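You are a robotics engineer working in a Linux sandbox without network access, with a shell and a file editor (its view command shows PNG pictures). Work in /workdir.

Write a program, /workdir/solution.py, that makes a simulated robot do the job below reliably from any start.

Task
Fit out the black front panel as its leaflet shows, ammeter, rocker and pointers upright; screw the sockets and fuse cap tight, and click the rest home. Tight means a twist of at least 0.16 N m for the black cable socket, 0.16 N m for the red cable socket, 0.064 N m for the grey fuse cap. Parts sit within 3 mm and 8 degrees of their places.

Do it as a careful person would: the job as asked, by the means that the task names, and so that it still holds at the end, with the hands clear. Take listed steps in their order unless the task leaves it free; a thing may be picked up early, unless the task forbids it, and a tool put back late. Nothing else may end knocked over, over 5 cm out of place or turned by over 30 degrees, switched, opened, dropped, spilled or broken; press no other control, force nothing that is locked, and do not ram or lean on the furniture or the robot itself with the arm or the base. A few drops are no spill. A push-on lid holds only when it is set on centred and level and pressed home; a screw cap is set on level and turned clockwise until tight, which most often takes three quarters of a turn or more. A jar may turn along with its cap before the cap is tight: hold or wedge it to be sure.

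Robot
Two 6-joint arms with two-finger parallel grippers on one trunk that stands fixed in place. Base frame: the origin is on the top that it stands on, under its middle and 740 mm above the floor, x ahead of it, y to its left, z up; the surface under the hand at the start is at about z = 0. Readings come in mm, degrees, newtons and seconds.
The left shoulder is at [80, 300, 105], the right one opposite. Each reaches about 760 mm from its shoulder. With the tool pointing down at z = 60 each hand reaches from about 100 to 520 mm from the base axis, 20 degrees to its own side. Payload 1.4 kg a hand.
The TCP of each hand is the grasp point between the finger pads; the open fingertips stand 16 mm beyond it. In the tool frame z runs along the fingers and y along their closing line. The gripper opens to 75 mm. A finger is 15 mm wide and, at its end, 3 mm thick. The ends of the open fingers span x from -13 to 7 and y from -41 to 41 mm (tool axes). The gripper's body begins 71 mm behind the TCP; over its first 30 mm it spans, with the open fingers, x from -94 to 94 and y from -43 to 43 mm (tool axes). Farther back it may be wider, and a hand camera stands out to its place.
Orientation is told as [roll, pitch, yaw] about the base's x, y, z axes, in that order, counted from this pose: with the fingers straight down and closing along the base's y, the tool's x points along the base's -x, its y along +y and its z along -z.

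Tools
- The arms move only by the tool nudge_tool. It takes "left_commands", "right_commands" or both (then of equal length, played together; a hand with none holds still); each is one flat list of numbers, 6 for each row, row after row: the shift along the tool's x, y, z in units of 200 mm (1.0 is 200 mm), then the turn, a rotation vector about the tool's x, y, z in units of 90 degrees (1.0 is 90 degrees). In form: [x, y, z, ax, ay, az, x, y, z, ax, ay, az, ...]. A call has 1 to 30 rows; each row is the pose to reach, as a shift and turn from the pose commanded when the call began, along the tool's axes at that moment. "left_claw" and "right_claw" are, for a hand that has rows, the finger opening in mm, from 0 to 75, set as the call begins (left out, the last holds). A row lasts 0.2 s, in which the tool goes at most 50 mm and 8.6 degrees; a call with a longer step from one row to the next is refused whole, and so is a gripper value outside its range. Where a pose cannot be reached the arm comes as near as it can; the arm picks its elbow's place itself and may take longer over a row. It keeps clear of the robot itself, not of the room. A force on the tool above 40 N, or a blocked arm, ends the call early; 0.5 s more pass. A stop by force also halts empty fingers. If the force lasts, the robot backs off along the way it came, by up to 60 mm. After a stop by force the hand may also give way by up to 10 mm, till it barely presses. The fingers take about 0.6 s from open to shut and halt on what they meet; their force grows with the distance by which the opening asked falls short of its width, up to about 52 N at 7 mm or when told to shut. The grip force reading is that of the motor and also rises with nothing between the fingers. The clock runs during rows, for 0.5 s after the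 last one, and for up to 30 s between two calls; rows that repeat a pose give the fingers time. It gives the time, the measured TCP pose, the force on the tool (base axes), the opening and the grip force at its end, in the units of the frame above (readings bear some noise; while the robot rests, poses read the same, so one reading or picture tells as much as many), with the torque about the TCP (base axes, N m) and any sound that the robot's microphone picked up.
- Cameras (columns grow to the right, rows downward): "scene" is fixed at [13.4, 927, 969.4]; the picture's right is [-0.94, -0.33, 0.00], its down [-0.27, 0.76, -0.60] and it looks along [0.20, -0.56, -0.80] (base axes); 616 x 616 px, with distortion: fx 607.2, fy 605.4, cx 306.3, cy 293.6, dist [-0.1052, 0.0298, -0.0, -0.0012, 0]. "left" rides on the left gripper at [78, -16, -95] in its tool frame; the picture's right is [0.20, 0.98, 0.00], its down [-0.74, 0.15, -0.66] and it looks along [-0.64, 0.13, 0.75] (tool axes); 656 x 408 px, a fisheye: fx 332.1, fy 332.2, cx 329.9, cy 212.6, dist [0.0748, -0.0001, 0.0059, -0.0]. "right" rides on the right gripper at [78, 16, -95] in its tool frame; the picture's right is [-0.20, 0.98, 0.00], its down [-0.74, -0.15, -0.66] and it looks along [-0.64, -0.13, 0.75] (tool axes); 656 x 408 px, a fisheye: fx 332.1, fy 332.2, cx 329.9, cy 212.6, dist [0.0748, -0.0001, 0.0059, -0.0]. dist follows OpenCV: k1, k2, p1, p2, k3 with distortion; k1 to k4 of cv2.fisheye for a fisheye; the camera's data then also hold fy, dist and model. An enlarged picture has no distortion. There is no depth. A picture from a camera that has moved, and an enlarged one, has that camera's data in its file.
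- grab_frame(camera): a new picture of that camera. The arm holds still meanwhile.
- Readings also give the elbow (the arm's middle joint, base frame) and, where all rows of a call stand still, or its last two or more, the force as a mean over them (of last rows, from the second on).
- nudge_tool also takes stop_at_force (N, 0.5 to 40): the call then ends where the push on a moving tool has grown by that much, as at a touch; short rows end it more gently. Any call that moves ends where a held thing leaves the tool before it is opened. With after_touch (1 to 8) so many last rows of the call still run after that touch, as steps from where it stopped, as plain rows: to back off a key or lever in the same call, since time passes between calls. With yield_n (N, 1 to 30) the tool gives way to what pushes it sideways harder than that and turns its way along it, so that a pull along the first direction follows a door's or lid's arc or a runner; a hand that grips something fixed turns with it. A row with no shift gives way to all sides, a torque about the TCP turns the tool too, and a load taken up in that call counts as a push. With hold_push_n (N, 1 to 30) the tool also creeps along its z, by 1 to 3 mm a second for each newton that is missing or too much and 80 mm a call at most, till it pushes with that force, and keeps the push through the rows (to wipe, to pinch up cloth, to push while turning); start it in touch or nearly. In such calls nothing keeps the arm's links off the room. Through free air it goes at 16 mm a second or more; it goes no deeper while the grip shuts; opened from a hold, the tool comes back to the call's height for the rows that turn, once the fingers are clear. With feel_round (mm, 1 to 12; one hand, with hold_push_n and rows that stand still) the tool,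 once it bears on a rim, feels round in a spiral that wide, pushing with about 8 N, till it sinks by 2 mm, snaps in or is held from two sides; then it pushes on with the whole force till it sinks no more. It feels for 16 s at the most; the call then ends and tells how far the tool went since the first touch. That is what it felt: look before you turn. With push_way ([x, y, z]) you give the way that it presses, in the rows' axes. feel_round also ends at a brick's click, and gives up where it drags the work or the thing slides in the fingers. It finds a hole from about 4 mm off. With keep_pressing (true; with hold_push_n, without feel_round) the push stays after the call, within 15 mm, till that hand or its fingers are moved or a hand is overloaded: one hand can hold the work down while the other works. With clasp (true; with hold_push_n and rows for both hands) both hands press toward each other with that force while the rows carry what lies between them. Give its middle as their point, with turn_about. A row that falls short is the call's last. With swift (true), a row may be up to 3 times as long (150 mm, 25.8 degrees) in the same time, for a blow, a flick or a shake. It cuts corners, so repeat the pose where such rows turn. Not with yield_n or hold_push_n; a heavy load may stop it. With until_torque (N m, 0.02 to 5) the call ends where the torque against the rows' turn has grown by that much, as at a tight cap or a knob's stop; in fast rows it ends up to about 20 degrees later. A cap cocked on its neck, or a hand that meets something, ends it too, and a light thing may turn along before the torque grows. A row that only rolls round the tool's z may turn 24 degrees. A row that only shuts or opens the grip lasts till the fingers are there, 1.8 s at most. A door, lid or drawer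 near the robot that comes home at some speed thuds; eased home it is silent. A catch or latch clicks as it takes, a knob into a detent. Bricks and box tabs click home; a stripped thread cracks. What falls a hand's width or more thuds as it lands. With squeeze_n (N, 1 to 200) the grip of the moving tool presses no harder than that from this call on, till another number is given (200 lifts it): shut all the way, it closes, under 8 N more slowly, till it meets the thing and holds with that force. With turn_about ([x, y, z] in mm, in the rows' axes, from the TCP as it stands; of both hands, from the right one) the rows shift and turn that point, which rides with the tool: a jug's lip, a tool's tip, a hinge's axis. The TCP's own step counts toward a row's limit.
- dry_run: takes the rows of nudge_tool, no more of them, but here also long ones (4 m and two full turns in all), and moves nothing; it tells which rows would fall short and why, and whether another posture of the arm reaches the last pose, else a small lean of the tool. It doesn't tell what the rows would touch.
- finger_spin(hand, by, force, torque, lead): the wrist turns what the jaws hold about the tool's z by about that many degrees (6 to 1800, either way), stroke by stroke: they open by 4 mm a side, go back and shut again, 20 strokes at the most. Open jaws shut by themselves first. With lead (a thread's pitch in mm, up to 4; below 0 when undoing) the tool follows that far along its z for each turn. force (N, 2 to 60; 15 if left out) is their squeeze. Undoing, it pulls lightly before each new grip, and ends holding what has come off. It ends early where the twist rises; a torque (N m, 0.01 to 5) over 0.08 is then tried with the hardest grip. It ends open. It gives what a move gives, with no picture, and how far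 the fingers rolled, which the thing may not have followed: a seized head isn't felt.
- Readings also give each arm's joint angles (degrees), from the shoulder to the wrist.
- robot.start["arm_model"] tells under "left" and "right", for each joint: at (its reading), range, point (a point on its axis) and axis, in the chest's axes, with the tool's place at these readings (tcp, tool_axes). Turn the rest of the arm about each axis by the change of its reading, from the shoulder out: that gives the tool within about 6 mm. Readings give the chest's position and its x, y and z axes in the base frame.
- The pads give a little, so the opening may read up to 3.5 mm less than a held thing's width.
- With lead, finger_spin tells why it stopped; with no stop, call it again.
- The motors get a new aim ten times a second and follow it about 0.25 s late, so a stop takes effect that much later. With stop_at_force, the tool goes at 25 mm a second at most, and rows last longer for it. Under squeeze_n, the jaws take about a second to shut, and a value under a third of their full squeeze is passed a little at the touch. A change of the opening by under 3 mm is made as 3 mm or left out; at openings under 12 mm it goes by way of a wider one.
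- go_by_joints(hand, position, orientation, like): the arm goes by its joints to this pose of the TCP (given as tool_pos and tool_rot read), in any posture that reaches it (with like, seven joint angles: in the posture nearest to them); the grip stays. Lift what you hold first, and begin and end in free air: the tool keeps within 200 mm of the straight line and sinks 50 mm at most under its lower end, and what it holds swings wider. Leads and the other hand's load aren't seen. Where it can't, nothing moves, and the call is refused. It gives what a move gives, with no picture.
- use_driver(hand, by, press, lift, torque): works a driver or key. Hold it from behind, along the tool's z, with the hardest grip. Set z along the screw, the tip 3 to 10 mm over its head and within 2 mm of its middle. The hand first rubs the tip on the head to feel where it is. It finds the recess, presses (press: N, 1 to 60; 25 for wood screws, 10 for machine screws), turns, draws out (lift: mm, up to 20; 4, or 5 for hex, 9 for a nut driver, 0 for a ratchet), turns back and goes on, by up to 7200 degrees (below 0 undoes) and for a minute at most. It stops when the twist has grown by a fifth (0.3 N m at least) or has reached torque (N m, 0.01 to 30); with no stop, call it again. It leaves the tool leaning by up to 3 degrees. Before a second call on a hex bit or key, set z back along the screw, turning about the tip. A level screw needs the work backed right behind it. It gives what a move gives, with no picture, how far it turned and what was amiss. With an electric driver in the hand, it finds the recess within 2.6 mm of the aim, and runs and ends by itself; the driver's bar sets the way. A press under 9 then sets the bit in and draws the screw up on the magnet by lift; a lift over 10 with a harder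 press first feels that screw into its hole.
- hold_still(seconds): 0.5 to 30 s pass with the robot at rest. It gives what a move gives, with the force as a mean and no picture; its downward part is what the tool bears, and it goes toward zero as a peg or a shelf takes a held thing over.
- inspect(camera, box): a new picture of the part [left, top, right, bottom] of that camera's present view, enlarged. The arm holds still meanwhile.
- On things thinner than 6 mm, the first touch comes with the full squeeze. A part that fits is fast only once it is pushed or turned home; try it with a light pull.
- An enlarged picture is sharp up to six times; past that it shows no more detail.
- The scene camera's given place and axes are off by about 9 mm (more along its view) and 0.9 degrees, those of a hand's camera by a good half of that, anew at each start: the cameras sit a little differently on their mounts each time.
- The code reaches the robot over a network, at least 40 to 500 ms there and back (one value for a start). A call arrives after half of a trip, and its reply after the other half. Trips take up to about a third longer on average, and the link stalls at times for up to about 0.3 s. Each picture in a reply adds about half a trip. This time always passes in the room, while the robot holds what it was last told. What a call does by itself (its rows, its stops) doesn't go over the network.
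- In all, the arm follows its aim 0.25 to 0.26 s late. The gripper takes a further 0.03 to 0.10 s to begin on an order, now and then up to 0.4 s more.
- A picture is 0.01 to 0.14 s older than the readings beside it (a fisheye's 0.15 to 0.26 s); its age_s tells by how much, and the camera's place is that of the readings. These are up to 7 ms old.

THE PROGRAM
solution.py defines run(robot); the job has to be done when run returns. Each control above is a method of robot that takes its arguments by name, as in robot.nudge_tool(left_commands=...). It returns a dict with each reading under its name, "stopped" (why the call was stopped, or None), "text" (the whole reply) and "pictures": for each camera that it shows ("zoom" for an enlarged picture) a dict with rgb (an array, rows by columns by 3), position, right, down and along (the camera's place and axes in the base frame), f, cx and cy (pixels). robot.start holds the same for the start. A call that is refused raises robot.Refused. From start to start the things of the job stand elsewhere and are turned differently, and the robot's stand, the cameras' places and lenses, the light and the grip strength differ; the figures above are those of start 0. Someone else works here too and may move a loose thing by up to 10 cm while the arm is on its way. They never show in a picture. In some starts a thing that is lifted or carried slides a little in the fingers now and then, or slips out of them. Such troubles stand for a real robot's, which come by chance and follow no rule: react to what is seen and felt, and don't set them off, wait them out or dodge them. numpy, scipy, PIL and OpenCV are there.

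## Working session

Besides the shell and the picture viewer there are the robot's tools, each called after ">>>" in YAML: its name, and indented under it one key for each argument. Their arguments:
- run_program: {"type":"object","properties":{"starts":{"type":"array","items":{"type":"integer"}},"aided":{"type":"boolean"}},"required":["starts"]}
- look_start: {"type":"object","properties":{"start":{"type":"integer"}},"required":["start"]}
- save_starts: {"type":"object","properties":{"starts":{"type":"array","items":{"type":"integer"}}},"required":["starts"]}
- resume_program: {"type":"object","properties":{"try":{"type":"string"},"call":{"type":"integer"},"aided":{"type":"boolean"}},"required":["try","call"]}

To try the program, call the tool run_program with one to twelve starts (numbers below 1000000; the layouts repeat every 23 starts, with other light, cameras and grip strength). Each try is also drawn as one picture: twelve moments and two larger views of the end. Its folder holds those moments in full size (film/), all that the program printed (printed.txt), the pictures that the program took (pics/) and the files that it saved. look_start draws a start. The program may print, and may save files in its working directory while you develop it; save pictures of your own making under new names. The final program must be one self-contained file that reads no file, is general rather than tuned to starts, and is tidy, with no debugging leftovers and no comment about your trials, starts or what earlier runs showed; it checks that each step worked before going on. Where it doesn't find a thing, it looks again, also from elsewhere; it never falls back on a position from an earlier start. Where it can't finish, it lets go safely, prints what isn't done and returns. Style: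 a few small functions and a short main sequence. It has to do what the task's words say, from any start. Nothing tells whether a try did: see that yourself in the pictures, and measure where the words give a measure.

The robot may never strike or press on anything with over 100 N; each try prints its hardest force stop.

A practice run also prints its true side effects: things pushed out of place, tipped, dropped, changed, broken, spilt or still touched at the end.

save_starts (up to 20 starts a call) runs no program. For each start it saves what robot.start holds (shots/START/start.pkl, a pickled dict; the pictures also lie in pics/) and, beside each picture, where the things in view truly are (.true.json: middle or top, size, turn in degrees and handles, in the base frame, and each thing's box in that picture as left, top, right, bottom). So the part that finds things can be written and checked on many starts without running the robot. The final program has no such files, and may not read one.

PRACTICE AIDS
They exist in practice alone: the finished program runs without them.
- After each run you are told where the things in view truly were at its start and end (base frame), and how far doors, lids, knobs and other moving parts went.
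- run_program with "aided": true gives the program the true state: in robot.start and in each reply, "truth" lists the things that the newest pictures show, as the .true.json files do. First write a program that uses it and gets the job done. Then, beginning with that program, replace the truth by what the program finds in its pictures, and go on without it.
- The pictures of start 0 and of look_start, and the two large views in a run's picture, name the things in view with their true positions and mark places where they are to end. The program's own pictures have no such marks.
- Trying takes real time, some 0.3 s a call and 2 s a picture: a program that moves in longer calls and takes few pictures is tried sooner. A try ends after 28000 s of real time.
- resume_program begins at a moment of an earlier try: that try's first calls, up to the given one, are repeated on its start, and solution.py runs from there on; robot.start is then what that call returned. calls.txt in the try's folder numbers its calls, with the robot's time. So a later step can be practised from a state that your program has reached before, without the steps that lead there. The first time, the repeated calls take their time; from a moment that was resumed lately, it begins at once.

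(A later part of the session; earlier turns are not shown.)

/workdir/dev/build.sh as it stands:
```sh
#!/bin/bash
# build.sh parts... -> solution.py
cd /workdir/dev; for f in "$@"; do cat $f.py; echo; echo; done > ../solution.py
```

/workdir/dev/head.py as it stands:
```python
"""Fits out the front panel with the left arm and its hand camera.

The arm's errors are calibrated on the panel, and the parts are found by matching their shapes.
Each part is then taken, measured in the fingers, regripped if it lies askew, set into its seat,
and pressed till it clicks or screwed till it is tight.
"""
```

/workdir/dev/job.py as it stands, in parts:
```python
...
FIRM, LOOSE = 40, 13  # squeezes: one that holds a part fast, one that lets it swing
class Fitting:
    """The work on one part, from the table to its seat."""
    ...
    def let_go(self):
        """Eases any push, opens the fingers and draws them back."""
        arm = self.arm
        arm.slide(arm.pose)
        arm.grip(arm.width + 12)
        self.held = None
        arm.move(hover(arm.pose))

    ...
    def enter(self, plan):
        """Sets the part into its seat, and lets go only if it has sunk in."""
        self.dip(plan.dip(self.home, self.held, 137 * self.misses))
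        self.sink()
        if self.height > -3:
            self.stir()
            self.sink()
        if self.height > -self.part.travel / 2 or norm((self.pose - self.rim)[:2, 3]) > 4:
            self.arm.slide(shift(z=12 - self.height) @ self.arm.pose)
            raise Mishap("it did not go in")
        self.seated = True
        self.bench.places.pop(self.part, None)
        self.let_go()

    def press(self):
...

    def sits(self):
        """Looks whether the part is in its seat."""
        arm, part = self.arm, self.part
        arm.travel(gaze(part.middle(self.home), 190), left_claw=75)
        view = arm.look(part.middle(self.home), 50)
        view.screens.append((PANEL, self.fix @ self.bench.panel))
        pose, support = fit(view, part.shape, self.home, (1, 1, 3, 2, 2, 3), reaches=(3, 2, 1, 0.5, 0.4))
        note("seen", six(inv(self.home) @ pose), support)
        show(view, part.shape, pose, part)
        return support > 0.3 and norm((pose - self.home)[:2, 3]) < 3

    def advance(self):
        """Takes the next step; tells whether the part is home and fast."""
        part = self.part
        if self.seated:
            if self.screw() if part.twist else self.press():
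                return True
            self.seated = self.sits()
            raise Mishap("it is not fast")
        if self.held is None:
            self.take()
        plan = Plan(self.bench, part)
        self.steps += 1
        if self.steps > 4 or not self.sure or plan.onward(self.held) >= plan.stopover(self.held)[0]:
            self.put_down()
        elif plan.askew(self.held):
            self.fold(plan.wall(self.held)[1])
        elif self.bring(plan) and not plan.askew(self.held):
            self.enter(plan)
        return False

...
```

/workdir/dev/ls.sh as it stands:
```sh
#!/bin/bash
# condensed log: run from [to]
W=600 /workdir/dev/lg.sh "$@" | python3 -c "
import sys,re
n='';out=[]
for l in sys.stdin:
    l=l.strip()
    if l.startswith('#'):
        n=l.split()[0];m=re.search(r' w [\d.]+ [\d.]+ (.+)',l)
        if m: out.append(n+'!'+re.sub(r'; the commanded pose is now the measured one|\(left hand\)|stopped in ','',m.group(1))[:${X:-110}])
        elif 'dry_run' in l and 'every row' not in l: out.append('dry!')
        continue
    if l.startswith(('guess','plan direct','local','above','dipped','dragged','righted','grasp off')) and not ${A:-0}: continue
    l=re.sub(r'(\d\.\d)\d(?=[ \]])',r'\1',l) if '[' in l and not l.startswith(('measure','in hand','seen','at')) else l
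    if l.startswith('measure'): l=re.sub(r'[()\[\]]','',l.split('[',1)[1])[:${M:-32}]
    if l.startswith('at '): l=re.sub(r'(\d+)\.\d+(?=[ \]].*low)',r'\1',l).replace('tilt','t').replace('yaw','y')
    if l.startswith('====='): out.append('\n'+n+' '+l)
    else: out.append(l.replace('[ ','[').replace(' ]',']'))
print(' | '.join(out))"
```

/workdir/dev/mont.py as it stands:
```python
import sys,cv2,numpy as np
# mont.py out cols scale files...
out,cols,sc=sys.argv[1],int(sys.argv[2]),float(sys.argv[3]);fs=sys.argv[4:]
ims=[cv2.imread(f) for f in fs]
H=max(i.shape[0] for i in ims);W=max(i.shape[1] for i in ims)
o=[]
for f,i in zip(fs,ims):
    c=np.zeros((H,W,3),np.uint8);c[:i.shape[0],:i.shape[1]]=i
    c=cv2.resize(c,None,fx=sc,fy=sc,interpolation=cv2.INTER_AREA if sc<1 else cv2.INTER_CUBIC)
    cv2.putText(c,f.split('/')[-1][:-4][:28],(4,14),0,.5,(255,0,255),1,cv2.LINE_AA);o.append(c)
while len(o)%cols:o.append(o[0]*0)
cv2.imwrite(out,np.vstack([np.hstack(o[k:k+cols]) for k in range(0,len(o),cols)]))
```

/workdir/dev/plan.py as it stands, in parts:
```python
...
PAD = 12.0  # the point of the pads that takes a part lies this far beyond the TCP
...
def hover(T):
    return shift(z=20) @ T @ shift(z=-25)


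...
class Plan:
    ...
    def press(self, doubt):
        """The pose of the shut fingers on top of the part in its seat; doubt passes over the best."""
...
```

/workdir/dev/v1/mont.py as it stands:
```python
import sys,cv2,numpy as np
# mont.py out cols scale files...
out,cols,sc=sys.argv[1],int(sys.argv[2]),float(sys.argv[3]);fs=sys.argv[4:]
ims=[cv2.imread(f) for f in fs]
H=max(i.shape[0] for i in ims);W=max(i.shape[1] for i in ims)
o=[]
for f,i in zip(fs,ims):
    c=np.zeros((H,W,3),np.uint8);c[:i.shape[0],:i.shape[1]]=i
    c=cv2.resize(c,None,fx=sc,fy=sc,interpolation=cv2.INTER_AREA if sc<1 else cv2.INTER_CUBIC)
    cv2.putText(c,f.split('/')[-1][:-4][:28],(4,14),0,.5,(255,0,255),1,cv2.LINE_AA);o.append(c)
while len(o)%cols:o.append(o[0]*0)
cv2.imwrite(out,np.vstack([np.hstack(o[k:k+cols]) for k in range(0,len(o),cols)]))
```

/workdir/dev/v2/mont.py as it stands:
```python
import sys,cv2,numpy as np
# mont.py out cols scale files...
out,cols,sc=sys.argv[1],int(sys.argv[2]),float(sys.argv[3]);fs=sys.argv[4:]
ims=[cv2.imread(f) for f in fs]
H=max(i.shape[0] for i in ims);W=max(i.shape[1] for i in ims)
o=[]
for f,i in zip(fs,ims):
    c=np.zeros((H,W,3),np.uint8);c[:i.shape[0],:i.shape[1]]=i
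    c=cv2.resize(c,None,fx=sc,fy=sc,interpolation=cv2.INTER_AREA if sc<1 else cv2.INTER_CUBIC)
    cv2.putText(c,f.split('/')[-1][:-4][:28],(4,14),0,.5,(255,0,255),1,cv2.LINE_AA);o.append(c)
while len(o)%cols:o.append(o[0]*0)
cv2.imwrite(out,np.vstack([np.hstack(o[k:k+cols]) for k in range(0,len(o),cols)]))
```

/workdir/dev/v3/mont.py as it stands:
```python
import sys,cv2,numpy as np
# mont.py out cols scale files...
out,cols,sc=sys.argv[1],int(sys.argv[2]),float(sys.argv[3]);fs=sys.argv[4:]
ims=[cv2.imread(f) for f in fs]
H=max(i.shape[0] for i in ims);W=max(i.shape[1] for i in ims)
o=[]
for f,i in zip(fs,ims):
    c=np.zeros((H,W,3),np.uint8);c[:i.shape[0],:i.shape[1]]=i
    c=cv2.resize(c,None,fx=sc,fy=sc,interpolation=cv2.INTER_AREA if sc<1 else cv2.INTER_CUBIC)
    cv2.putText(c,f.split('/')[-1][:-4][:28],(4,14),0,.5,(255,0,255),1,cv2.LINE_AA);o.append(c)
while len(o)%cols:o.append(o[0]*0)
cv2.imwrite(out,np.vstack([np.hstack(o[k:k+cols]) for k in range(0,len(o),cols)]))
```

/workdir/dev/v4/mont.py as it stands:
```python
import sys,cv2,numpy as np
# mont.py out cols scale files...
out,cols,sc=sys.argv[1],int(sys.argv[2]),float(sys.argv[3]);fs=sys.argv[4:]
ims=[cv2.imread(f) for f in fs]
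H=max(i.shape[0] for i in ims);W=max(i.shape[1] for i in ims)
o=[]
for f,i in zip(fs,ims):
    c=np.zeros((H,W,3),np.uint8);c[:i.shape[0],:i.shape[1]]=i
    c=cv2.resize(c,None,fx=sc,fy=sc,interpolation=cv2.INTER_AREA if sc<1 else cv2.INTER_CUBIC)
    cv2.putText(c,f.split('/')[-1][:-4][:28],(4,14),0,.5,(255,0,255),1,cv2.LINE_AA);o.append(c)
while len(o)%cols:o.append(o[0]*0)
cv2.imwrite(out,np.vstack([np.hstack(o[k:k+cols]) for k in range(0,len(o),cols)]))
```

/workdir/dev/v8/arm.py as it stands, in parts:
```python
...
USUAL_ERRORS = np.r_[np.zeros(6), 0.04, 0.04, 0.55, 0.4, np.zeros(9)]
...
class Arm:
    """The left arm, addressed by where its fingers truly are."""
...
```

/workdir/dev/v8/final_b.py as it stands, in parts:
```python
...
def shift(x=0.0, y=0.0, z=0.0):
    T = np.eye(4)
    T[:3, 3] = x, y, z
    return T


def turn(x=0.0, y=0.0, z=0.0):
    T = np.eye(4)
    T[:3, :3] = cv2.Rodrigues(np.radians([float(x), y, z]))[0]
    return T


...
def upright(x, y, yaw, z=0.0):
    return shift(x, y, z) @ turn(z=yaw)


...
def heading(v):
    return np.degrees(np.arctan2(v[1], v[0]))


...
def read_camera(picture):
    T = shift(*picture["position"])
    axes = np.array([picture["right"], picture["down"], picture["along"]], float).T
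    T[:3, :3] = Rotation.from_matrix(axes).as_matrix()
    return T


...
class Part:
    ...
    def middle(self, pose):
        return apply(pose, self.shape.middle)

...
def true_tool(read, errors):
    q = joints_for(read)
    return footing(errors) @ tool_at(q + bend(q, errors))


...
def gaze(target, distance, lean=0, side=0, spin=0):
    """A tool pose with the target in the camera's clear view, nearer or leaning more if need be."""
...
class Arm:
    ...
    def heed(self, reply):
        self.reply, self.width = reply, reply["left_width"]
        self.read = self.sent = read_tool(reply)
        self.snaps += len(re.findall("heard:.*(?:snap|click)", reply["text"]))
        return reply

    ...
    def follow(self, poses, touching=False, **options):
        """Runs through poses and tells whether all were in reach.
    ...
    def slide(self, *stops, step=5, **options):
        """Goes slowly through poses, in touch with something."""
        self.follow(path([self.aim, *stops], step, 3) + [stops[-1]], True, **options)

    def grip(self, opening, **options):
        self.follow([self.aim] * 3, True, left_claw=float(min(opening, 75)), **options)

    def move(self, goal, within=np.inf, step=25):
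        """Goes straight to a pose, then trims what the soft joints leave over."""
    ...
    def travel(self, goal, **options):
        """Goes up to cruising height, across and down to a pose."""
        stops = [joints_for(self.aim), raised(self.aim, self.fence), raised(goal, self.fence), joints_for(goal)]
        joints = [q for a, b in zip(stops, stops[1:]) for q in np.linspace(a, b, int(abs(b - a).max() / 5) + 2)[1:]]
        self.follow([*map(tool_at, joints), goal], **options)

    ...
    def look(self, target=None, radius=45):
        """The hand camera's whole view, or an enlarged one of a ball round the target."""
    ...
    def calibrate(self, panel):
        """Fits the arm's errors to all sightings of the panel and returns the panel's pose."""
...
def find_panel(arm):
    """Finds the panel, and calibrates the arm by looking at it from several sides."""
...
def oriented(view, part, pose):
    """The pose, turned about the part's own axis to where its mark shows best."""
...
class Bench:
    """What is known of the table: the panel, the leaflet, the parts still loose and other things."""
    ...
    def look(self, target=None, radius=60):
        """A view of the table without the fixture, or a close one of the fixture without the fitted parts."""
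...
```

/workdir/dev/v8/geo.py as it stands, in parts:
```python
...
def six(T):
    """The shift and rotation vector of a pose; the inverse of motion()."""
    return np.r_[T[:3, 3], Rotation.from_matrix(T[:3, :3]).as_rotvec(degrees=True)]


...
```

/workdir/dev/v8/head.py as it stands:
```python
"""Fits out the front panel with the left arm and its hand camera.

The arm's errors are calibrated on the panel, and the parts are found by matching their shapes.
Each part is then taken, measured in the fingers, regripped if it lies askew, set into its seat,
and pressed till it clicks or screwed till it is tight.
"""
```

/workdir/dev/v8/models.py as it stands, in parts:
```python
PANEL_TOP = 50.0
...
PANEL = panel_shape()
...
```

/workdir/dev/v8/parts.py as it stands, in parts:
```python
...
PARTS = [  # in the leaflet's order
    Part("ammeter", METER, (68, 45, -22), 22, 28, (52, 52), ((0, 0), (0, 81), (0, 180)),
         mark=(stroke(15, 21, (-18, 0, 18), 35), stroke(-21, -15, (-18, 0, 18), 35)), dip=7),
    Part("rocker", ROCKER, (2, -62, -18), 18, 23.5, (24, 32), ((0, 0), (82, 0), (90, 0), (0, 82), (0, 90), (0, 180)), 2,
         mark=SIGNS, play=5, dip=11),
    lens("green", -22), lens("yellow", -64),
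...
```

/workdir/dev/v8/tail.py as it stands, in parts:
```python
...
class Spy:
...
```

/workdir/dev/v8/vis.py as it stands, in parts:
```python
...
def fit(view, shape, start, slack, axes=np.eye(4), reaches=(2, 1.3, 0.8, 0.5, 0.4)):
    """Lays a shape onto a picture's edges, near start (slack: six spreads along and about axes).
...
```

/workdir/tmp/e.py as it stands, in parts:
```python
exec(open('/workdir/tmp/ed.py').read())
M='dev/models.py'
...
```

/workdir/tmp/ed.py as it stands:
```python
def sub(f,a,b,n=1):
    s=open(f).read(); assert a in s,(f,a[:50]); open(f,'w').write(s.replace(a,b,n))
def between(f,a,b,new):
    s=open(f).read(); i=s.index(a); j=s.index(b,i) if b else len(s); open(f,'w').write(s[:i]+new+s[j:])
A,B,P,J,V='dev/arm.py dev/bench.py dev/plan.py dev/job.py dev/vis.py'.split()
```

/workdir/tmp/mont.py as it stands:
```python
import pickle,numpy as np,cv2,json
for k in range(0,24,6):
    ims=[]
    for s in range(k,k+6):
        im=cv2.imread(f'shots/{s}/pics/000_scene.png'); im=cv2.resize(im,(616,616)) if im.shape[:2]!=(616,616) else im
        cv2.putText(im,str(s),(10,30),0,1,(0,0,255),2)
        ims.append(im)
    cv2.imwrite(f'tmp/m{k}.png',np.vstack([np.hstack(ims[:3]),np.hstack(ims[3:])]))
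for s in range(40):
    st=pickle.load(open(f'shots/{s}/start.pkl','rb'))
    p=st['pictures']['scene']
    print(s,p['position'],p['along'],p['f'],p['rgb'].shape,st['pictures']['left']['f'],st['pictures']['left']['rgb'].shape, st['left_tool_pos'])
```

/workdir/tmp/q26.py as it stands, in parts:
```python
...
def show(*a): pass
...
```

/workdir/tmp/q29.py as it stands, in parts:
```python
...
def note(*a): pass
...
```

```bash
cd /workdir && echo 284; dev/ls.sh 037_start284 "===== yellow" "/===== black/" | cut -c1-2500; echo; echo 287; dev/ls.sh 037_start287 "===== fuse cap" "/===== red knob/" | cut -c1-1500; echo; echo 288;  dev/ls.sh 037_start288 "===== red knob" | cut -c1-3000; cat dev/lg.sh
```

```text
284

 ===== yellow lens | yellow lens 0.32 yellow lens 0.2 | at [-8 -135 -42] low -0.4 t -0.08 y -18.72 0.49 | plan 27.8 14.1 lean -90.0 tilt 4.7 pad [-0. -0. 23.5] open 19.7 detour | shows 1.0 | confirm [0.5 2.3 0.2] [-0.4 0.0 -0.0] 0.4 0.6 | MISHAP the hand is held up | yellow lens 0.32 yellow lens 0.2 | at [-8 -135 -42] low -0.42 t -0.08 y -19.17 0.52 | plan 34.8 13.5 lean -27.7 tilt 0.0 pad [0. 0. 14.9] open 44.8 detour | shows 1.0 | confirm [-0.3 0.4 -0.0] [0.3 -0.0 0.0] 0.3 0.46 | in hand [-2.73 3.6 0.37 15.14 1.66 -13.83] 0.51 lean -89.31 pad [2.7 0.61 15.11] | down off [-0.4 -0.3 -1.4 -0.0 0.1 -0.2] at [107.8 494.7 7.8] 0.0 | yellow lens 0.37 yellow lens 0.1 | at [-262 192 -42] low -0.07 t -0.08 y -175.67 0.59 | plan 7.7 5.5 lean 90.0 tilt -4.8 pad [0. -0. 23.5] open 29.7 direct | shows 1.0 | confirm [1.2 -1.4 -0.3] [-0.5 0.4 -0.0] 0.4 0.71 | in hand [-2.16 -0.04 -1.01 -1.92 -1.1 0.02] 0.72 lean 88.9 pad [2.44 -0.77 24.11] | half [14.8 1.3 39.1] -0.4 14.5 | folded [2.2 1.2 45.4] 4.06 | in hand [4.58 0.56 3.44 2.19 -0.58 -18.01] 0.67 lean -0.91 pad [-1.55 -1.12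 20.74] | in hand [-0.39 -0.19 -0.06 -0.15 1.11 0.02] 0.54 lean 0.2 pad [-1.56 -0.98 20.78] | wiggled 150 [3.5 -1.2 -7.6 -1.0 -1.1 -0.5] | sunk 0 [2.0 -0.1 -12.3 -0.1 -0.1 0.0] | eased 0 [1.1 -0.4 -12.1 -0.1 0.0 0.2] | touch [0.0 -0.4 0.0 0.7 0.0 -0.1] | #267!heard: snap | pressed 20 [-0.9 0.2 4.0 -0.1 -0.5 0.0] | DONE yellow lens 1 | 
#269 ===== black socket

287

 ===== fuse cap | fuse cap 0.38 fuse cap 0.36 red  | at [126 215 -39] low 0.03 t 1.0 y 1.4 0.48 | plan 17.8 6.8 lean 25.0 tilt 24.4 pad [0. -0. 12.] open 35.6 detour | shows 1.0 | confirm [2.8 5.8 0.8] [-1.4 0.1 2.5] 0.4 0.43 | MISHAP the hand is held up | fuse cap 0.36 fuse cap 0.35 | at [127 212 -39] low 0.08 t 1.0 y 6.27 0.39 | plan 18.1 6.7 lean 30.0 tilt 29.6 pad [0. -0. 12.] open 35.6 detour | shows 1.0 | confirm [1.0 -0.0 1.0] [0.6 0.9 -2.8] 0.4 0.47 | in hand [-3.7 1.15 3.66 1.15 -1.37 -0.04] 0.55 lean 28.63 pad [4.94 -1. 7.71] | down off [-1.7 -1.8 0.4 0.4 -0.1 0.0] at [282.1 167.5 10.2] 1.0 | fuse cap 0.38 fuse cap 0.31 | at [-81 -286 -39] low 0.1 t 1.0 y -7.53 0.35 | plan 3.5 2.4 lean 0.0 tilt 0.4 pad [-0. -0. 12.] open 35.5 direct | shows 1.0 | confirm [-1.2 -0.6 -0.3] [-0.1 0.0 -3.1] 0.4 0.37 | in hand [0.9 -1.3 -0.73 1.29 -0.66 -0.11] 0.47 lean 1.41 pad [-0.7 1.82 11.69] | in hand [0.01 -0.51 -0.62 -0.19 -0.18 0.1] 0.43 lean 1.28 pad [-0.67 2.29 12.32] | wiggled 150 [-3.6 1.5 -1.6 -0.1 0.1 -0.4] | sunk 0 [-1.4 0.1 -1.8 -0.1 0.3 -0.2] | eased 0 [-1.5 0.1 -0.8 0.1 0.3 -0.1] | stirred 0 [-1.3 -0.6 -1.0 2.5 3.2 -0.1] | stirred 6 [-0.3 -0.8 -1.4 -2.0 -3.0 2.8] | stirred 12 [0.4 -0.5 -5.6 2.0 2.9 2.8] | sunk 0 [1.4 -1.5 -12.4 0.0 -0.2 -0.2] | eased 0 [1.2 -1.0 -12.3 0.0 -0.2 -0.3] | arc 29 | stroke 27 0.0 [-1.8 -2.0 3.7 1.1 -1.1 -0.5] | stroke 27 0.0 [-2.5 -2.0 2.5 0.5 -0.7 -0.6] | stroke 12 0.1 [1.2 -0.8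 1.0 0.3 0.2 -1.5] | snug 0.0 0.07 | snug 1.5 0.14 | snug 3.0 0.
#536 ===== red knob

288

 ===== red knob | red knob 0.61 red knob 0.31 red  | at [-4 212 -39] low 0.19 t 1.0 y 119.25 0.59 | plan 4.1 2.8 lean 0.0 tilt 0.0 pad [-0. 0. 11.] open 44.5 direct | shows 1.0 | confirm [0.8 0.8 0.3] [-0.3 -0.2 1.0] 0.6 0.47 | in hand [-0.71 -0.19 2.63 0.7 -0.48 -0.65] 0.59 lean -0.65 pad [0.38 0.18 7.29] | in hand [-0.23 -0.05 0.52 0.17 -0.07 -0.35] 0.57 lean -0.76 pad [0.62 0.26 6.77] | wiggled 0 [0.0 -0.4 -7.9 -0.2 1.2 -0.2] | sunk 0 [-0.6 0.6 -10.0 0.2 0.1 0.0] | eased 0 [-1.4 0.8 -8.9 0.2 0.2 0.0] | touch [-0.5 -2.0 -0.2 0.4 0.0 -0.0] | #566!heard: snap | pressed 20 [-2.4 -1.6 3.5 -0.0 -0.4 -0.0] | DONE red knob 0 | seen [-0.01 0.79 0.73 0.3 -0.12 -2.35] 0.5 | 
#569 ===== blue knob | blue knob 0.65 blue knob 0.34 bl | at [-243 -216 -39] low 0.1 t 1.0 y -15.69 0.56 | plan 3.7 2.6 lean 0.0 tilt -1.0 pad [-0. -0. 11.] open 37.8 direct | shows 1.0 | confirm [0.0 0.4 0.4] [-0.3 -0.0 0.5] 0.6 0.58 | in hand [-0.72 -0.74 0.31 -0.68 0.83 1.07] 0.57 lean 1.07 pad [1.08 1.07 10.11] | in hand [0.04 0.05 -0.29 -0.24 0.31 0.22] 0.65 lean 1.46 pad [0.99 0.97 10.4] | wiggled 0 [0.9 -0.3 -5.9 -0.2 1.3 -0.5] | sunk 0 [0.3 0.2 -11.8 -0.0 0.6 -0.5] | eased 0 [0.4 0.1 -11.4 -0.0 0.5 -0.2] | touch [-0.7 1.0 0.1 -0.4 -0.3 0.2] | #599!heard: snap | pressed 20 [-1.1 0.2 3.6 0.1 -0.3 0.2] | DONE blue knob 0 | seen [0.41 0.52 -0.32 -0.24 0.52 -1.15] 0.57
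#!/bin/bash
# lg.sh run from-pattern [to-pattern]
sed -n "/$2/,${3:-\$}p" /workdir/runs/$1/log.txt | grep -v "grab_frame\|inspect" | sed -E "s/np.float64//g; s/(\.[0-9])[0-9]{5,}/\1/g; s/nudge_ //; s/'//g; s/left_//g; s/stops so far: [0-9]+, the hardest at [0-9]+ N//; s/, push_way: \[[^]]*\]//; s/ +/ /g; s/, / /g; s/^\[ *[0-9]+\] //" | cut -c1-${W:-250}
```

```bash
cd /workdir/runs/036_start288/pics && ls | grep png | tail -12 | tr '\n' ' '; tail -50 ../calls.txt | awk '{printf "%s:%s:%s ", $1,$2,substr($4,1,4)} END{print ""}'; python3 /workdir/dev/mont.py /workdir/tmp/m1.png 3 0.65 $(ls | grep png | tail -6); cat /workdir/dev/parts.py | sed -n 25,101p
```

```text
555_zoom.png 556_left.png 610_zoom.png 612_zoom.png 619_zoom.png 621_zoom.png 622_left.png 644_zoom.png 648_zoom.png 656_zoom.png 658_zoom.png 659_left.png 574:1101.7:nudg 575:1103.0:nudg 576:1104.1:nudg 577:1105.4:nudg 578:1107.1:nudg 579:1111.8:nudg 580:1112.9:nudg 581:1114.0:nudg 582:1115.1:nudg 583:1116.8:nudg 584:1120.3:nudg 585:1122.1:nudg 586:1123.6:nudg 587:1125.4:nudg 588:1125.6:dry_ 589:1132.3:nudg 590:1133.4:nudg 591:1133.6:insp 592:1137.2:nudg 593:1137.4:dry_ 594:1141.7:nudg 595:1141.9:insp 596:1143.4:nudg 597:1145.3:nudg 598:1146.4:nudg 599:1147.5:nudg 600:1149.2:nudg 601:1150.8:nudg 602:1151.0:insp 603:1158.4:nudg 604:1158.6:insp 605:1159.3:grab 606:1161.4:nudg 607:1162.5:nudg 608:1163.6:nudg 609:1165.1:nudg 610:1168.4:nudg 611:1170.5:nudg 612:1171.6:nudg 613:1172.7:nudg 614:1174.2:nudg 615:1175.9:nudg 616:1178.4:nudg 617:1179.5:nudg 618:1180.6:nudg 619:1182.3:nudg 620:1185.8:nudg 621:1187.5:nudg 622:1189.0:nudg 623:1191.9:nudg 
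    @property
    def square(self):
        return len(self.widths) > 1

    @property
    def hue(self):
        """The vivid colour in its name, if there is one."""
        return next((hue for hue in HUES if hue in self.name), None)

    @property
    def height(self):
        return self.shape.corners[:, 2].max()

    def middle(self, pose):
        return apply(pose, self.shape.middle)

    def resting(self, x, y, yaw, tilt, floor=0.0):
        T = upright(0, 0, yaw) @ turn(*tilt) @ shift(*-self.shape.middle)
        return shift(x, y, floor - apply(T, self.shape.corners)[:, 2].min()) @ T

    def lies(self, x, y, tilt, floor):
        """The poses in which it may lie at a place with a tilt, as far as they look different."""
        symmetry = 360 if 0 < max(tilt) < 180 else 90 * len(set(self.widths)) * self.square
        return [self.resting(x, y, yaw, tilt, floor) for yaw in range(0, symmetry or 1, 15)]


def stroke(x0, x1, ys, z):
    return [(x, y, z) for x in np.linspace(x0, x1, 6) for y in ys]


def lens(colour, y):
    shape = Shape([("dark", lathe((7.9, 0), (9.8, 1), (9.8, 13.1))), (None, lathe((15.7, 13.1), (15.7, 15.2))),
                   (colour, lathe((13.8, 15.2), (13.8, 25.5), (11.3, 28.2), (3, 29.9)))], step=0.8)
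    return Part(f"{colour} lens", shape, (72, y, -12.5), 12.5, 23.5, (14,), ((0, 95), (0, 0)), slim=True, dip=12)


def knob(colour, size, top, y):
    body = 0.85 * size
    shape = Shape([("dark", lathe((size, 0), (size, 3.2))),
                   ("dark", lathe((body, 3.2), (body, 18), (0.77 * size, 20.4))),
                   (colour, lathe((top, 20.4), (top, 21.2)))],
                  [oblong(top / 2, 2.6, 21.6, top / 4 + 1)], step=0.8)
    mark = stroke(2, top / 2 - 3, [0], 21.6), stroke(2, top / 2 - 3, (-2.6, 2.6), 21.2)
    return Part(f"{colour} knob", shape, (-2, y, 3), 12, 11, (body,), ((0, 0), (0, 99), (0, 180)), mark=mark, cup=True)


def socket(name, colour, y):
    shape = Shape([("yellow", lathe((22, 0), (22, 15))), (colour, lathe((36.3, 15), (36.3, 17.1))),
                   (colour, lathe((33.4, 17.1), (33.4, 30.9))), ("yellow", lathe((16.7, 30.9), (16.7, 32.6)))],
                  [circle(11, 33.3, n=24)], step=1)
    return Part(name, shape, (-75, y, -15), 15, 24, (33.4,), ((0, 0), (0, 65), (0, 95), (0, 180)), lean=0, twist=0.16)


METER = Shape([("dark", block(44, 44, 0, 22)),
               ("pale", np.vstack([block(49, 49, 22, 34.6), block(52, 49, 23, 33.1), block(49, 52, 23, 33.1)]))],
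              [oblong(45.5, 46, 34.8, -0.3), oblong(10, 46, 34.8, -18)])
KEY = shift(z=32.3) @ turn(y=-5.7)
ROCKER = Shape([("dark", block(27.2, 19, 0, 18)), ("dark", block(32, 24, 18, 28)),
                ("red", np.vstack([oblong(25, 17, 28), apply(KEY, oblong(25, 17, 0))]))],
               [apply(KEY, loop) for loop in (circle(6.7, 0.2, -6.3, n=16), circle(4.5, 0.2, -6.3, n=12),
                                              oblong(7.4, 2.2, 0.2, 6.8))], step=1)
SIGNS = [apply(KEY, np.vstack([circle(ring, 0, -6.3, n=12), stroke(4, 9.6, (-bar, bar), 0)]))
         for ring, bar in ((5.6, 0.4), (2, 2.8))]
FUSE = Shape([("metal", lathe((8, 0), (10, 1), (10, 9))), ("pale", lathe((9.5, 9), (9.5, 29.5))),
              ("metal", lathe((10, 29.5), (10, 37))), (None, lathe((10, 37), (8, 38)))], step=0.8)
CAP = Shape([("dark", lathe((21.6, 0), (21.6, 15.5))), ("dark", lathe((21.6, 15.5), (21.6, 19), (20, 20)))], step=0.8)

PARTS = [  # in the leaflet's order
    Part("ammeter", METER, (68, 45, -22), 22, 28, (52, 52), ((0, 0), (0, 81), (0, 180)),
         mark=(stroke(15, 21, (-18, 0, 18), 35), stroke(-21, -15, (-18, 0, 18), 35)), dip=7),
    Part("rocker", ROCKER, (2, -62, -18), 18, 23.5, (24, 32), ((0, 0), (82, 0), (90, 0), (0, 82), (0, 90), (0, 180)), 2,
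         mark=SIGNS, play=5, dip=11),
    lens("green", -22), lens("yellow", -64),
    socket("black socket", "dark", 60), socket("red socket", "red", -60),
    Part("fuse", FUSE, (-75, 0, -16.5), 24.5, 31, (10,), ((0, 0), (0, 90)), slim=True, dip=12, catch=False),
    Part("fuse cap", CAP, (-75, 0, 8), 14, 12, (21.6,), ((0, 0), (0, 90)), lean=0, dip=6, cup=True, twist=0.064),
    knob("red", 36, 25.4, 54), knob("blue", 28, 19.4, -4)]
```

View /workdir/tmp/m1.png

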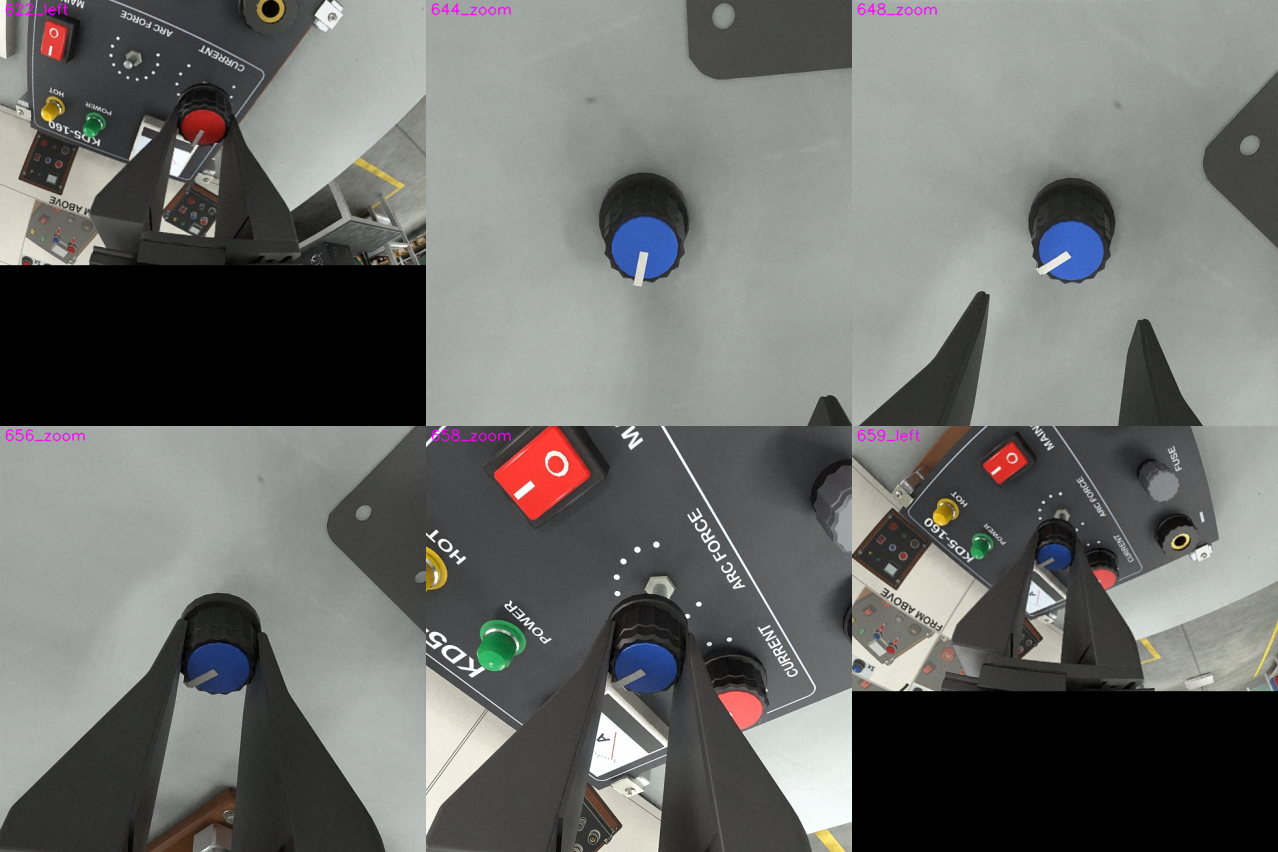

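```bash
cd /workdir && cat > solution.py <<'E'
def run(robot):
    print(robot.start["left_width"], robot.start["left_tool_pos"], robot.start["left_tool_rot"])
    robot.grab_frame(camera="left")
E
```

```text
(no output)
```

>>> resume_program:
  try: "036_start288"
  call: 615
  aided: true

```text
start 288: the program ran to its end; ended at 1176 s after 1 calls; force stops 0; side effects: none; picture: runs/038_start288/film.png
truly, at the start (base frame, mm): panel fuse middle [487.0, 524.0, 19.0], turned 47.0 degrees; ammeter middle [455.0, 608.0, 18.0], turned -50.0 degrees; mains rocker middle [508.0, 102.0, 12.0], turned -163.0 degrees; green lamp lens middle [226.0, 260.0, 8.0], turned 166.0 degrees; yellow lamp lens middle [290.0, 119.0, 8.0], turned -161.0 degrees; black cable socket middle [194.0, 343.0, 17.0], turned -135.0 degrees; red cable socket middle [491.0, 166.0, 17.0], turned 121.0 degrees; grey fuse cap middle [249.0, 660.0, 10.0], turned -123.0 degrees; red pointer knob middle [372.0, 611.0, 11.0], turned 29.0 degrees; blue pointer knob middle [132.0, 184.0, 11.0], turned -106.0 degrees; red scrap tray middle [350.0, -390.0, 15.0], turned -90.0 degrees; red guard knob middle [270.0, -285.0, 9.0], turned 180.0 degrees; clear roller guard middle [265.0, -165.0, 6.0], turned -90.0 degrees; drive leaflet middle [629.0, -175.0, 133.0], turned -90.0 degrees; yellow roller knob middle [390.0, -5.0, 9.0], turned 180.0 degrees; worn drive roller middle [460.0, -5.0, 6.0], turned -90.0 degrees
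truly, at the end (base frame, mm): ammeter middle [443.0, 445.0, 46.0], turned -90.0 degrees; mains rocker middle [377.0, 338.0, 49.0], turned -91.0 degrees; green lamp lens middle [447.0, 378.0, 53.0], turned 96.0 degrees; yellow lamp lens middle [447.0, 336.0, 53.0], turned 89.0 degrees; black cable socket middle [300.0, 460.0, 51.0], turned -74.0 degrees; red cable socket middle [300.0, 340.0, 51.0], turned -149.0 degrees; grey fuse cap middle [300.0, 400.0, 68.0], turned 133.0 degrees; red pointer knob middle [373.0, 454.0, 63.0], turned -90.0 degrees; blue pointer knob middle [373.0, 396.0, 64.0], turned -95.0 degrees; red scrap tray middle [350.0, -390.0, 15.0], turned -90.0 degrees; red guard knob middle [270.0, -285.0, 9.0], turned 180.0 degrees; clear roller guard middle [265.0, -165.0, 6.0], turned -90.0 degrees; panel leaflet middle [617.0, 425.0, 133.0], turned -88.0 degrees; drive leaflet middle [629.0, -175.0, 133.0], turned -90.0 degrees; yellow roller knob middle [390.0, -5.0, 9.0], turned 180.0 degrees; worn drive roller middle [460.0, -5.0, 6.0], turned -90.0 degrees
34.6 [375.8, 393.2, 118.1] [0.6, -3.6, 48.6]
```

```bash
cd /workdir && for s in 287 284 282 288 279 285; do echo -n "$s: "; grep -A12 "DONE .* knob" runs/037_start$s/log.txt | grep seen | sed 's/.*seen//' | tr '\n' ' '; echo; done
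python3 - <<'E'
exec(open('tmp/ed.py').read())
between(J,"    def sits(self):","    def advance(self):",'''    def spot(self):
        """Looks at the part's seat and gives its pose there, from its place, if it is in it."""
        arm, part = self.arm, self.part
        arm.travel(gaze(part.middle(self.home), 190), left_claw=75)
        view = arm.look(part.middle(self.home), 50)
        view.screens.append((PANEL, self.fix @ self.bench.panel))
        pose, support = fit(view, part.shape, self.home, (1, 1, 3, 2, 2, 3), reaches=(3, 2, 1, 0.5, 0.4))
        note("seen", six(inv(self.home) @ oriented(view, part, pose)), support)
        show(view, part.shape, oriented(view, part, pose), part)
        if support > 0.3 and norm((pose - self.home)[:2, 3]) < 3:
            return inv(self.home) @ oriented(view, part, pose)
        return None

    def sits(self):
        return self.spot() is not None

    def true_up(self, tool):
        """Looks at the pointer of a knob that is loose on its shaft, and turns it upright from a tool pose."""
        arm = self.arm
        for _ in range(6):
            pose = self.spot()
            if pose is None or abs(heading(pose[:, 0])) < 3.5:
                break
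            arm.travel(hover(tool), left_claw=self.part.widths[0] + 14)
            arm.move(tool @ shift(z=-18), 2)
            arm.move(tool, 1.5)
            arm.grip(0, squeeze_n=FIRM)
            arm.slide(self.home @ turn(z=np.clip(-heading(pose[:, 0]), -35, 35)) @ inv(self.home) @ arm.pose)
            self.let_go()

''')
sub(J,'''        self.seated = True
        self.bench.places.pop(self.part, None)
        self.let_go()
''','''        self.seated, tool = True, self.arm.pose
        self.bench.places.pop(self.part, None)
        self.let_go()
        if self.part.mark and self.part.cup:
            self.true_up(tool)
''')
E
cat > dev/e18.py <<'E'
def run(robot):
    robot = Spy(robot); arm = Arm.__new__(Arm)
    arm.snaps = 0; arm.robot, arm.errors, arm.sightings, arm.fence = robot, USUAL_ERRORS, [], np.inf; arm.heed(robot.start)
    read = arm.read
    arm.lens = robot.grab_frame(camera='left')['pictures']['left']; arm.mount = inv(arm.read) @ read_camera(arm.lens)
    arm.follow([shift(z=30) @ arm.pose])
    panel = upright(375, 400, 0, PANEL_TOP)
    for stance in ((0, 0, 0), (0, 15, 40), (-10, -15, -40)):
        arm.travel(gaze(panel[:3, 3], 260, *stance), left_claw=75)
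        view = arm.look()
        seen, support = fit(view, PANEL, panel, (8, 8, 8, 3, 3, 3), reaches=(12, 8, 5, 3, 2, 1, 0.5))
        note('panel', six(seen), support)
        arm.sightings.append((arm.read, inv(seen) @ view.camera)); panel = arm.calibrate(panel)
    bench = Bench(arm, panel); bench.loose = PARTS[-1:]; bench.leaflet = panel @ upright(145, 25, 0, -PANEL_TOP)
    w = Fitting(bench, PARTS[-1]); w.seated = True
    tool = true_tool(read, arm.errors); tool = shift(z=-20) @ tool @ shift(z=25)
    note('tool', six(inv(w.home) @ tool @ shift(z=PAD)))
    w.true_up(tool); note(w.press()); w.spot()
E
cat dev/panel.py; dev/build.sh geo kin vis models parts match arm panel bench plan job tail e18
```

```text
287:  [ 1.03  0.49  1.69  0.44 -0.2  -0.01] 0.51  [ 0.76  0.6   0.07 -0.09  0.84  0.9 ] 0.56 
284:  [ 0.77  1.51 -1.1   0.11  0.38  1.54] 0.38  [ 0.65 -0.65 -0.19 -0.03  0.34  1.65] 0.48 
282:  [ 0.11  0.15  1.47  0.43 -0.62  0.26] 0.47  [ 0.29 -0.43  0.58 -0.2   0.3  -0.22] 0.5 
288:  [-0.01  0.79  0.73  0.3  -0.12 -2.35] 0.5  [ 0.41  0.52 -0.32 -0.24  0.52 -1.15] 0.57 
279:  [ 0.5  -0.53  1.34  0.36 -0.43  0.87] 0.49  [ 0.15 -0.75 -0.34 -0.26  0.76  1.09] 0.56 
285:  [-1.12  0.94  1.52  0.62 -0.12  0.38] 0.5  [ 0.44 -1.21  0.42 -0.31  0.48  0.61] 0.55 
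# ---------------------------------------------------------------- the panel

PANEL_VIEWS = [(290, 10, 0, 0), (200, 0, 0, 0), (210, 0, -20, 75), (210, 25, 5, 90),
               (250, 10, 20, 30), (200, 0, 15, -70), (220, 25, -10, -80), (240, 25, -15, 0)]


def darkest_patch(view):
    """Where a dark slab of the panel's size lies on the lighter table."""
    xs, ys = np.arange(0, 700, 4.0), np.arange(0, 800, 4.0)
    cells = np.stack(np.meshgrid(xs, ys, [PANEL_TOP], indexing="ij"), -1).reshape(-1, 3)
    seen = view.shows(cells).reshape(len(xs), -1)
    grey = view.sample(view.pixels(cells).reshape(len(xs), -1, 2)).max(2)
    dark = np.where(grey < 0.62 * np.percentile(grey[seen], 75), 1.0, -1.0) * seen
    inner, outer = (cv2.boxFilter(dark, -1, size, normalize=False) for size in ((47, 57), (67, 77)))
    score = (2 * inner - outer) * np.outer(abs(xs - 330) < 130, abs(ys - 400) < 200)
    i, j = np.unravel_index(score.argmax(), dark.shape)
    return shift(xs[i], ys[j], PANEL_TOP)


def sight_panel(arm, view, guess, doubt):
    """Fits the panel near a guess that may be off by doubt mm; a good fit counts as a sighting."""
    rng, best = np.random.default_rng(0), (guess, 0.0)
    for k in range(1 + int(doubt / 2)):
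        start = guess @ shift(*rng.normal(size=2) * doubt * min(k, 1))
        start = align(view, PANEL, start, doubt * np.array([1, 1, 0.4, 0.17, 0.17, 0.17]))
        found = fit(view, PANEL, start, (30, 30, 20, 6, 6, 6), reaches=(3, 2, 1.5, 1, 0.5, 0.5))
        best = max(best, found, key=lambda pair: pair[1])
        if best[1] > 0.72:
            break
    note("panel", six(best[0]), best[1], k)
    if best[1] < 0.6:
        return None
    arm.sightings.append((arm.read, inv(best[0]) @ view.camera))
    return best[0]


def find_panel(arm):
    """Finds the panel, and calibrates the arm by looking at it from several sides."""
    panel, middle = None, np.array([330, 400, PANEL_TOP])
    for stance in PANEL_VIEWS * 2:
        arm.travel(gaze(middle, *stance), left_claw=75)
        view = arm.look()
        guess = darkest_patch(view) if panel is None else panel
        seen = sight_panel(arm, view, guess, 16 / (1 + len(arm.sightings)))
        if seen is not None:
            panel = arm.calibrate(seen)
            middle = panel[:3, 3]
        if len(arm.sightings) == len(PANEL_VIEWS):
            break
    if len(arm.sightings) < 4:
        raise Lost("the panel is not to be found")
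    return panel
```

```bash
cd /workdir && python3 - <<'E'
exec(open('tmp/ed.py').read())
between('dev/e18.py',"    panel = upright(375","    bench = Bench","    panel = find_panel(arm)\n")
E
dev/build.sh geo kin vis models parts match arm panel bench plan job tail e18
```

```text
(no output)
```

>>> resume_program:
  try: "036_start288"
  call: 615
  aided: true

```text
start 288: the program ran to its end; ended at 1273 s after 54 calls; force stops 0; side effects: none; picture: runs/039_start288/film.png
truly, at the start (base frame, mm): panel fuse middle [487.0, 524.0, 19.0], turned 47.0 degrees; ammeter middle [455.0, 608.0, 18.0], turned -50.0 degrees; mains rocker middle [508.0, 102.0, 12.0], turned -163.0 degrees; green lamp lens middle [226.0, 260.0, 8.0], turned 166.0 degrees; yellow lamp lens middle [290.0, 119.0, 8.0], turned -161.0 degrees; black cable socket middle [194.0, 343.0, 17.0], turned -135.0 degrees; red cable socket middle [491.0, 166.0, 17.0], turned 121.0 degrees; grey fuse cap middle [249.0, 660.0, 10.0], turned -123.0 degrees; red pointer knob middle [372.0, 611.0, 11.0], turned 29.0 degrees; blue pointer knob middle [132.0, 184.0, 11.0], turned -106.0 degrees; red scrap tray middle [350.0, -390.0, 15.0], turned -90.0 degrees; red guard knob middle [270.0, -285.0, 9.0], turned 180.0 degrees; clear roller guard middle [265.0, -165.0, 6.0], turned -90.0 degrees; drive leaflet middle [629.0, -175.0, 133.0], turned -90.0 degrees; yellow roller knob middle [390.0, -5.0, 9.0], turned 180.0 degrees; worn drive roller middle [460.0, -5.0, 6.0], turned -90.0 degrees
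truly, at the end (base frame, mm): ammeter middle [443.0, 445.0, 46.0], turned -90.0 degrees; mains rocker middle [377.0, 338.0, 49.0], turned -91.0 degrees; green lamp lens middle [447.0, 378.0, 53.0], turned 96.0 degrees; yellow lamp lens middle [447.0, 336.0, 53.0], turned 89.0 degrees; black cable socket middle [300.0, 460.0, 51.0], turned -74.0 degrees; red cable socket middle [300.0, 340.0, 51.0], turned -149.0 degrees; grey fuse cap middle [300.0, 400.0, 68.0], turned 133.0 degrees; red pointer knob middle [373.0, 454.0, 63.0], turned -90.0 degrees; blue pointer knob middle [373.0, 396.0, 63.0], turned -91.0 degrees; red scrap tray middle [350.0, -390.0, 15.0], turned -90.0 degrees; red guard knob middle [270.0, -285.0, 9.0], turned 180.0 degrees; clear roller guard middle [265.0, -165.0, 6.0], turned -90.0 degrees; panel leaflet middle [617.0, 425.0, 133.0], turned -88.0 degrees; drive leaflet middle [629.0, -175.0, 133.0], turned -90.0 degrees; yellow roller knob middle [390.0, -5.0, 9.0], turned 180.0 degrees; worn drive roller middle [460.0, -5.0, 6.0], turned -90.0 degrees
```

```bash
cd /workdir; grep -v "^\[ *[0-9]*\] #" runs/039_start288/log.txt | tail -12; ls runs/039_start288/*.png; python3 dev/mont.py tmp/m1.png 3 1 runs/039_start288/s0*.png
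```

```text
[   50] panel [366.81 401.65  50.04  -0.05  -0.03  -0.55] 0.71 1
[   61] panel [364.71 402.61  50.99   0.27   0.21  -0.33] 0.83 0
[   68] panel [366.2  401.37  49.8    0.13  -0.08  -0.2 ] 0.71 1
[   78] panel [367.36 401.35  50.63   0.13   0.01  -0.11] 0.69 1
[   79] tool [ -0.36  -5.75   8.41 -67.89 166.11   2.18]
[   86] seen [ 0.79 -0.49  0.22  0.08  0.84 -4.55] 0.52
[  120] seen [ 1.03 -0.93 -0.16  0.08  0.82  4.3 ] 0.52
[  157] seen [ 1.03 -0.52  0.27 -0.16  0.69 -0.72] 0.55
[  174] touch [-0.27  0.15  0.08  0.15 -0.2  -0.31]
[  181] pressed 20 [-1.26  1.07  3.21 -0.34 -0.16 -0.11]
[  187] True
[  194] seen [ 0.85 -0.29 -0.46 -0.16  0.69 -0.89] 0.55
runs/039_start288/film.png
runs/039_start288/s020_blueknob.png
runs/039_start288/s032_blueknob.png
runs/039_start288/s044_blueknob.png
runs/039_start288/s054_blueknob.png
```

View /workdir/tmp/m1.png

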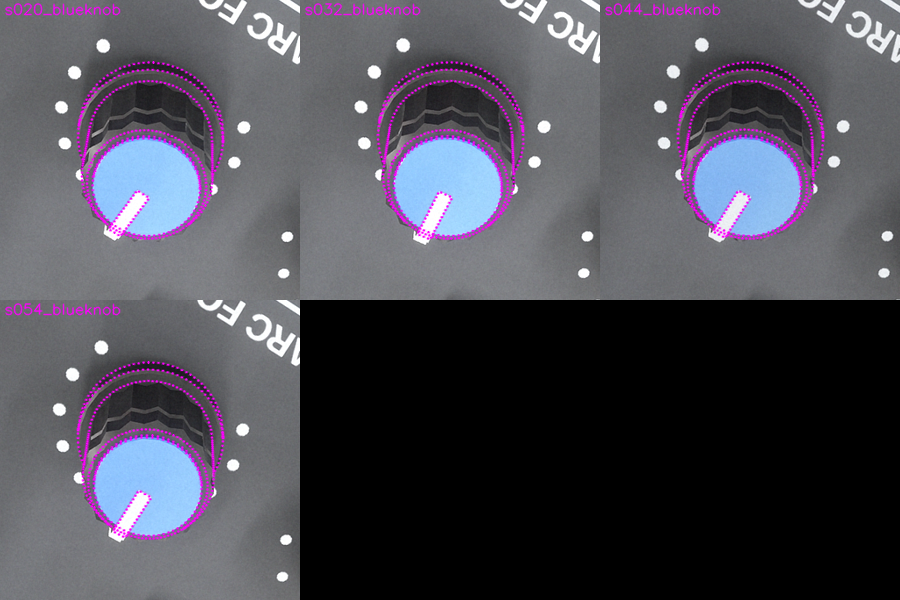

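```bash
cd /workdir && python3 - <<'E'
exec(open('tmp/ed.py').read())
between(J,"    def spot(self):","    def advance(self):",'''    def spot(self):
        """Looks at the seat and gives the part's pose in the frame of its place, or None if it is not there."""
        arm, part = self.arm, self.part
        arm.travel(gaze(part.middle(self.home), 190), left_claw=75)
        view = arm.look(part.middle(self.home), 50)
        view.screens.append((PANEL, self.fix @ self.bench.panel))
        pose, support = fit(view, part.shape, self.home, (1, 1, 3, 2, 2, 3), reaches=(3, 2, 1, 0.5, 0.4))
        pose = inv(self.home) @ oriented(view, part, pose)
        note("seen", six(pose), support)
        show(view, part.shape, self.home @ pose, part)
        return pose if support > 0.3 and norm(pose[:2, 3]) < 3 else None

    def sits(self):
        return self.spot() is not None

    def true_up(self, tool):
        """Looks at the pointer of a knob that is loose on its shaft, and turns it upright from a tool pose."""
        arm = self.arm
        for _ in range(8):
            pose = self.spot()
            angle = 0 if pose is None else heading(pose[:, 0])
            if abs(angle) < 3.5:
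                break
            arm.travel(hover(tool), left_claw=self.part.widths[0] + 14)
            arm.move(tool @ shift(z=-18), 2)
            arm.move(tool, 1.5)
            arm.grip(0, squeeze_n=FIRM)
            arm.slide(self.home @ turn(z=np.clip(-0.7 * angle, -35, 35)) @ inv(self.home) @ arm.pose)
            self.let_go()

''')
E
python3 dev/final.py && mkdir -p dev/v9 && cp dev/{head,geo,kin,vis,models,parts,match,arm,panel,bench,plan,job,main}.py dev/v9/ && cp solution.py dev/v9/final_c.py; sed -n '/^def heading/,/^def /p' solution.py
```

```text
undefined set()
1779 lines
def heading(v):
    return np.degrees(np.arctan2(v[1], v[0]))


def wrap(angle):
```

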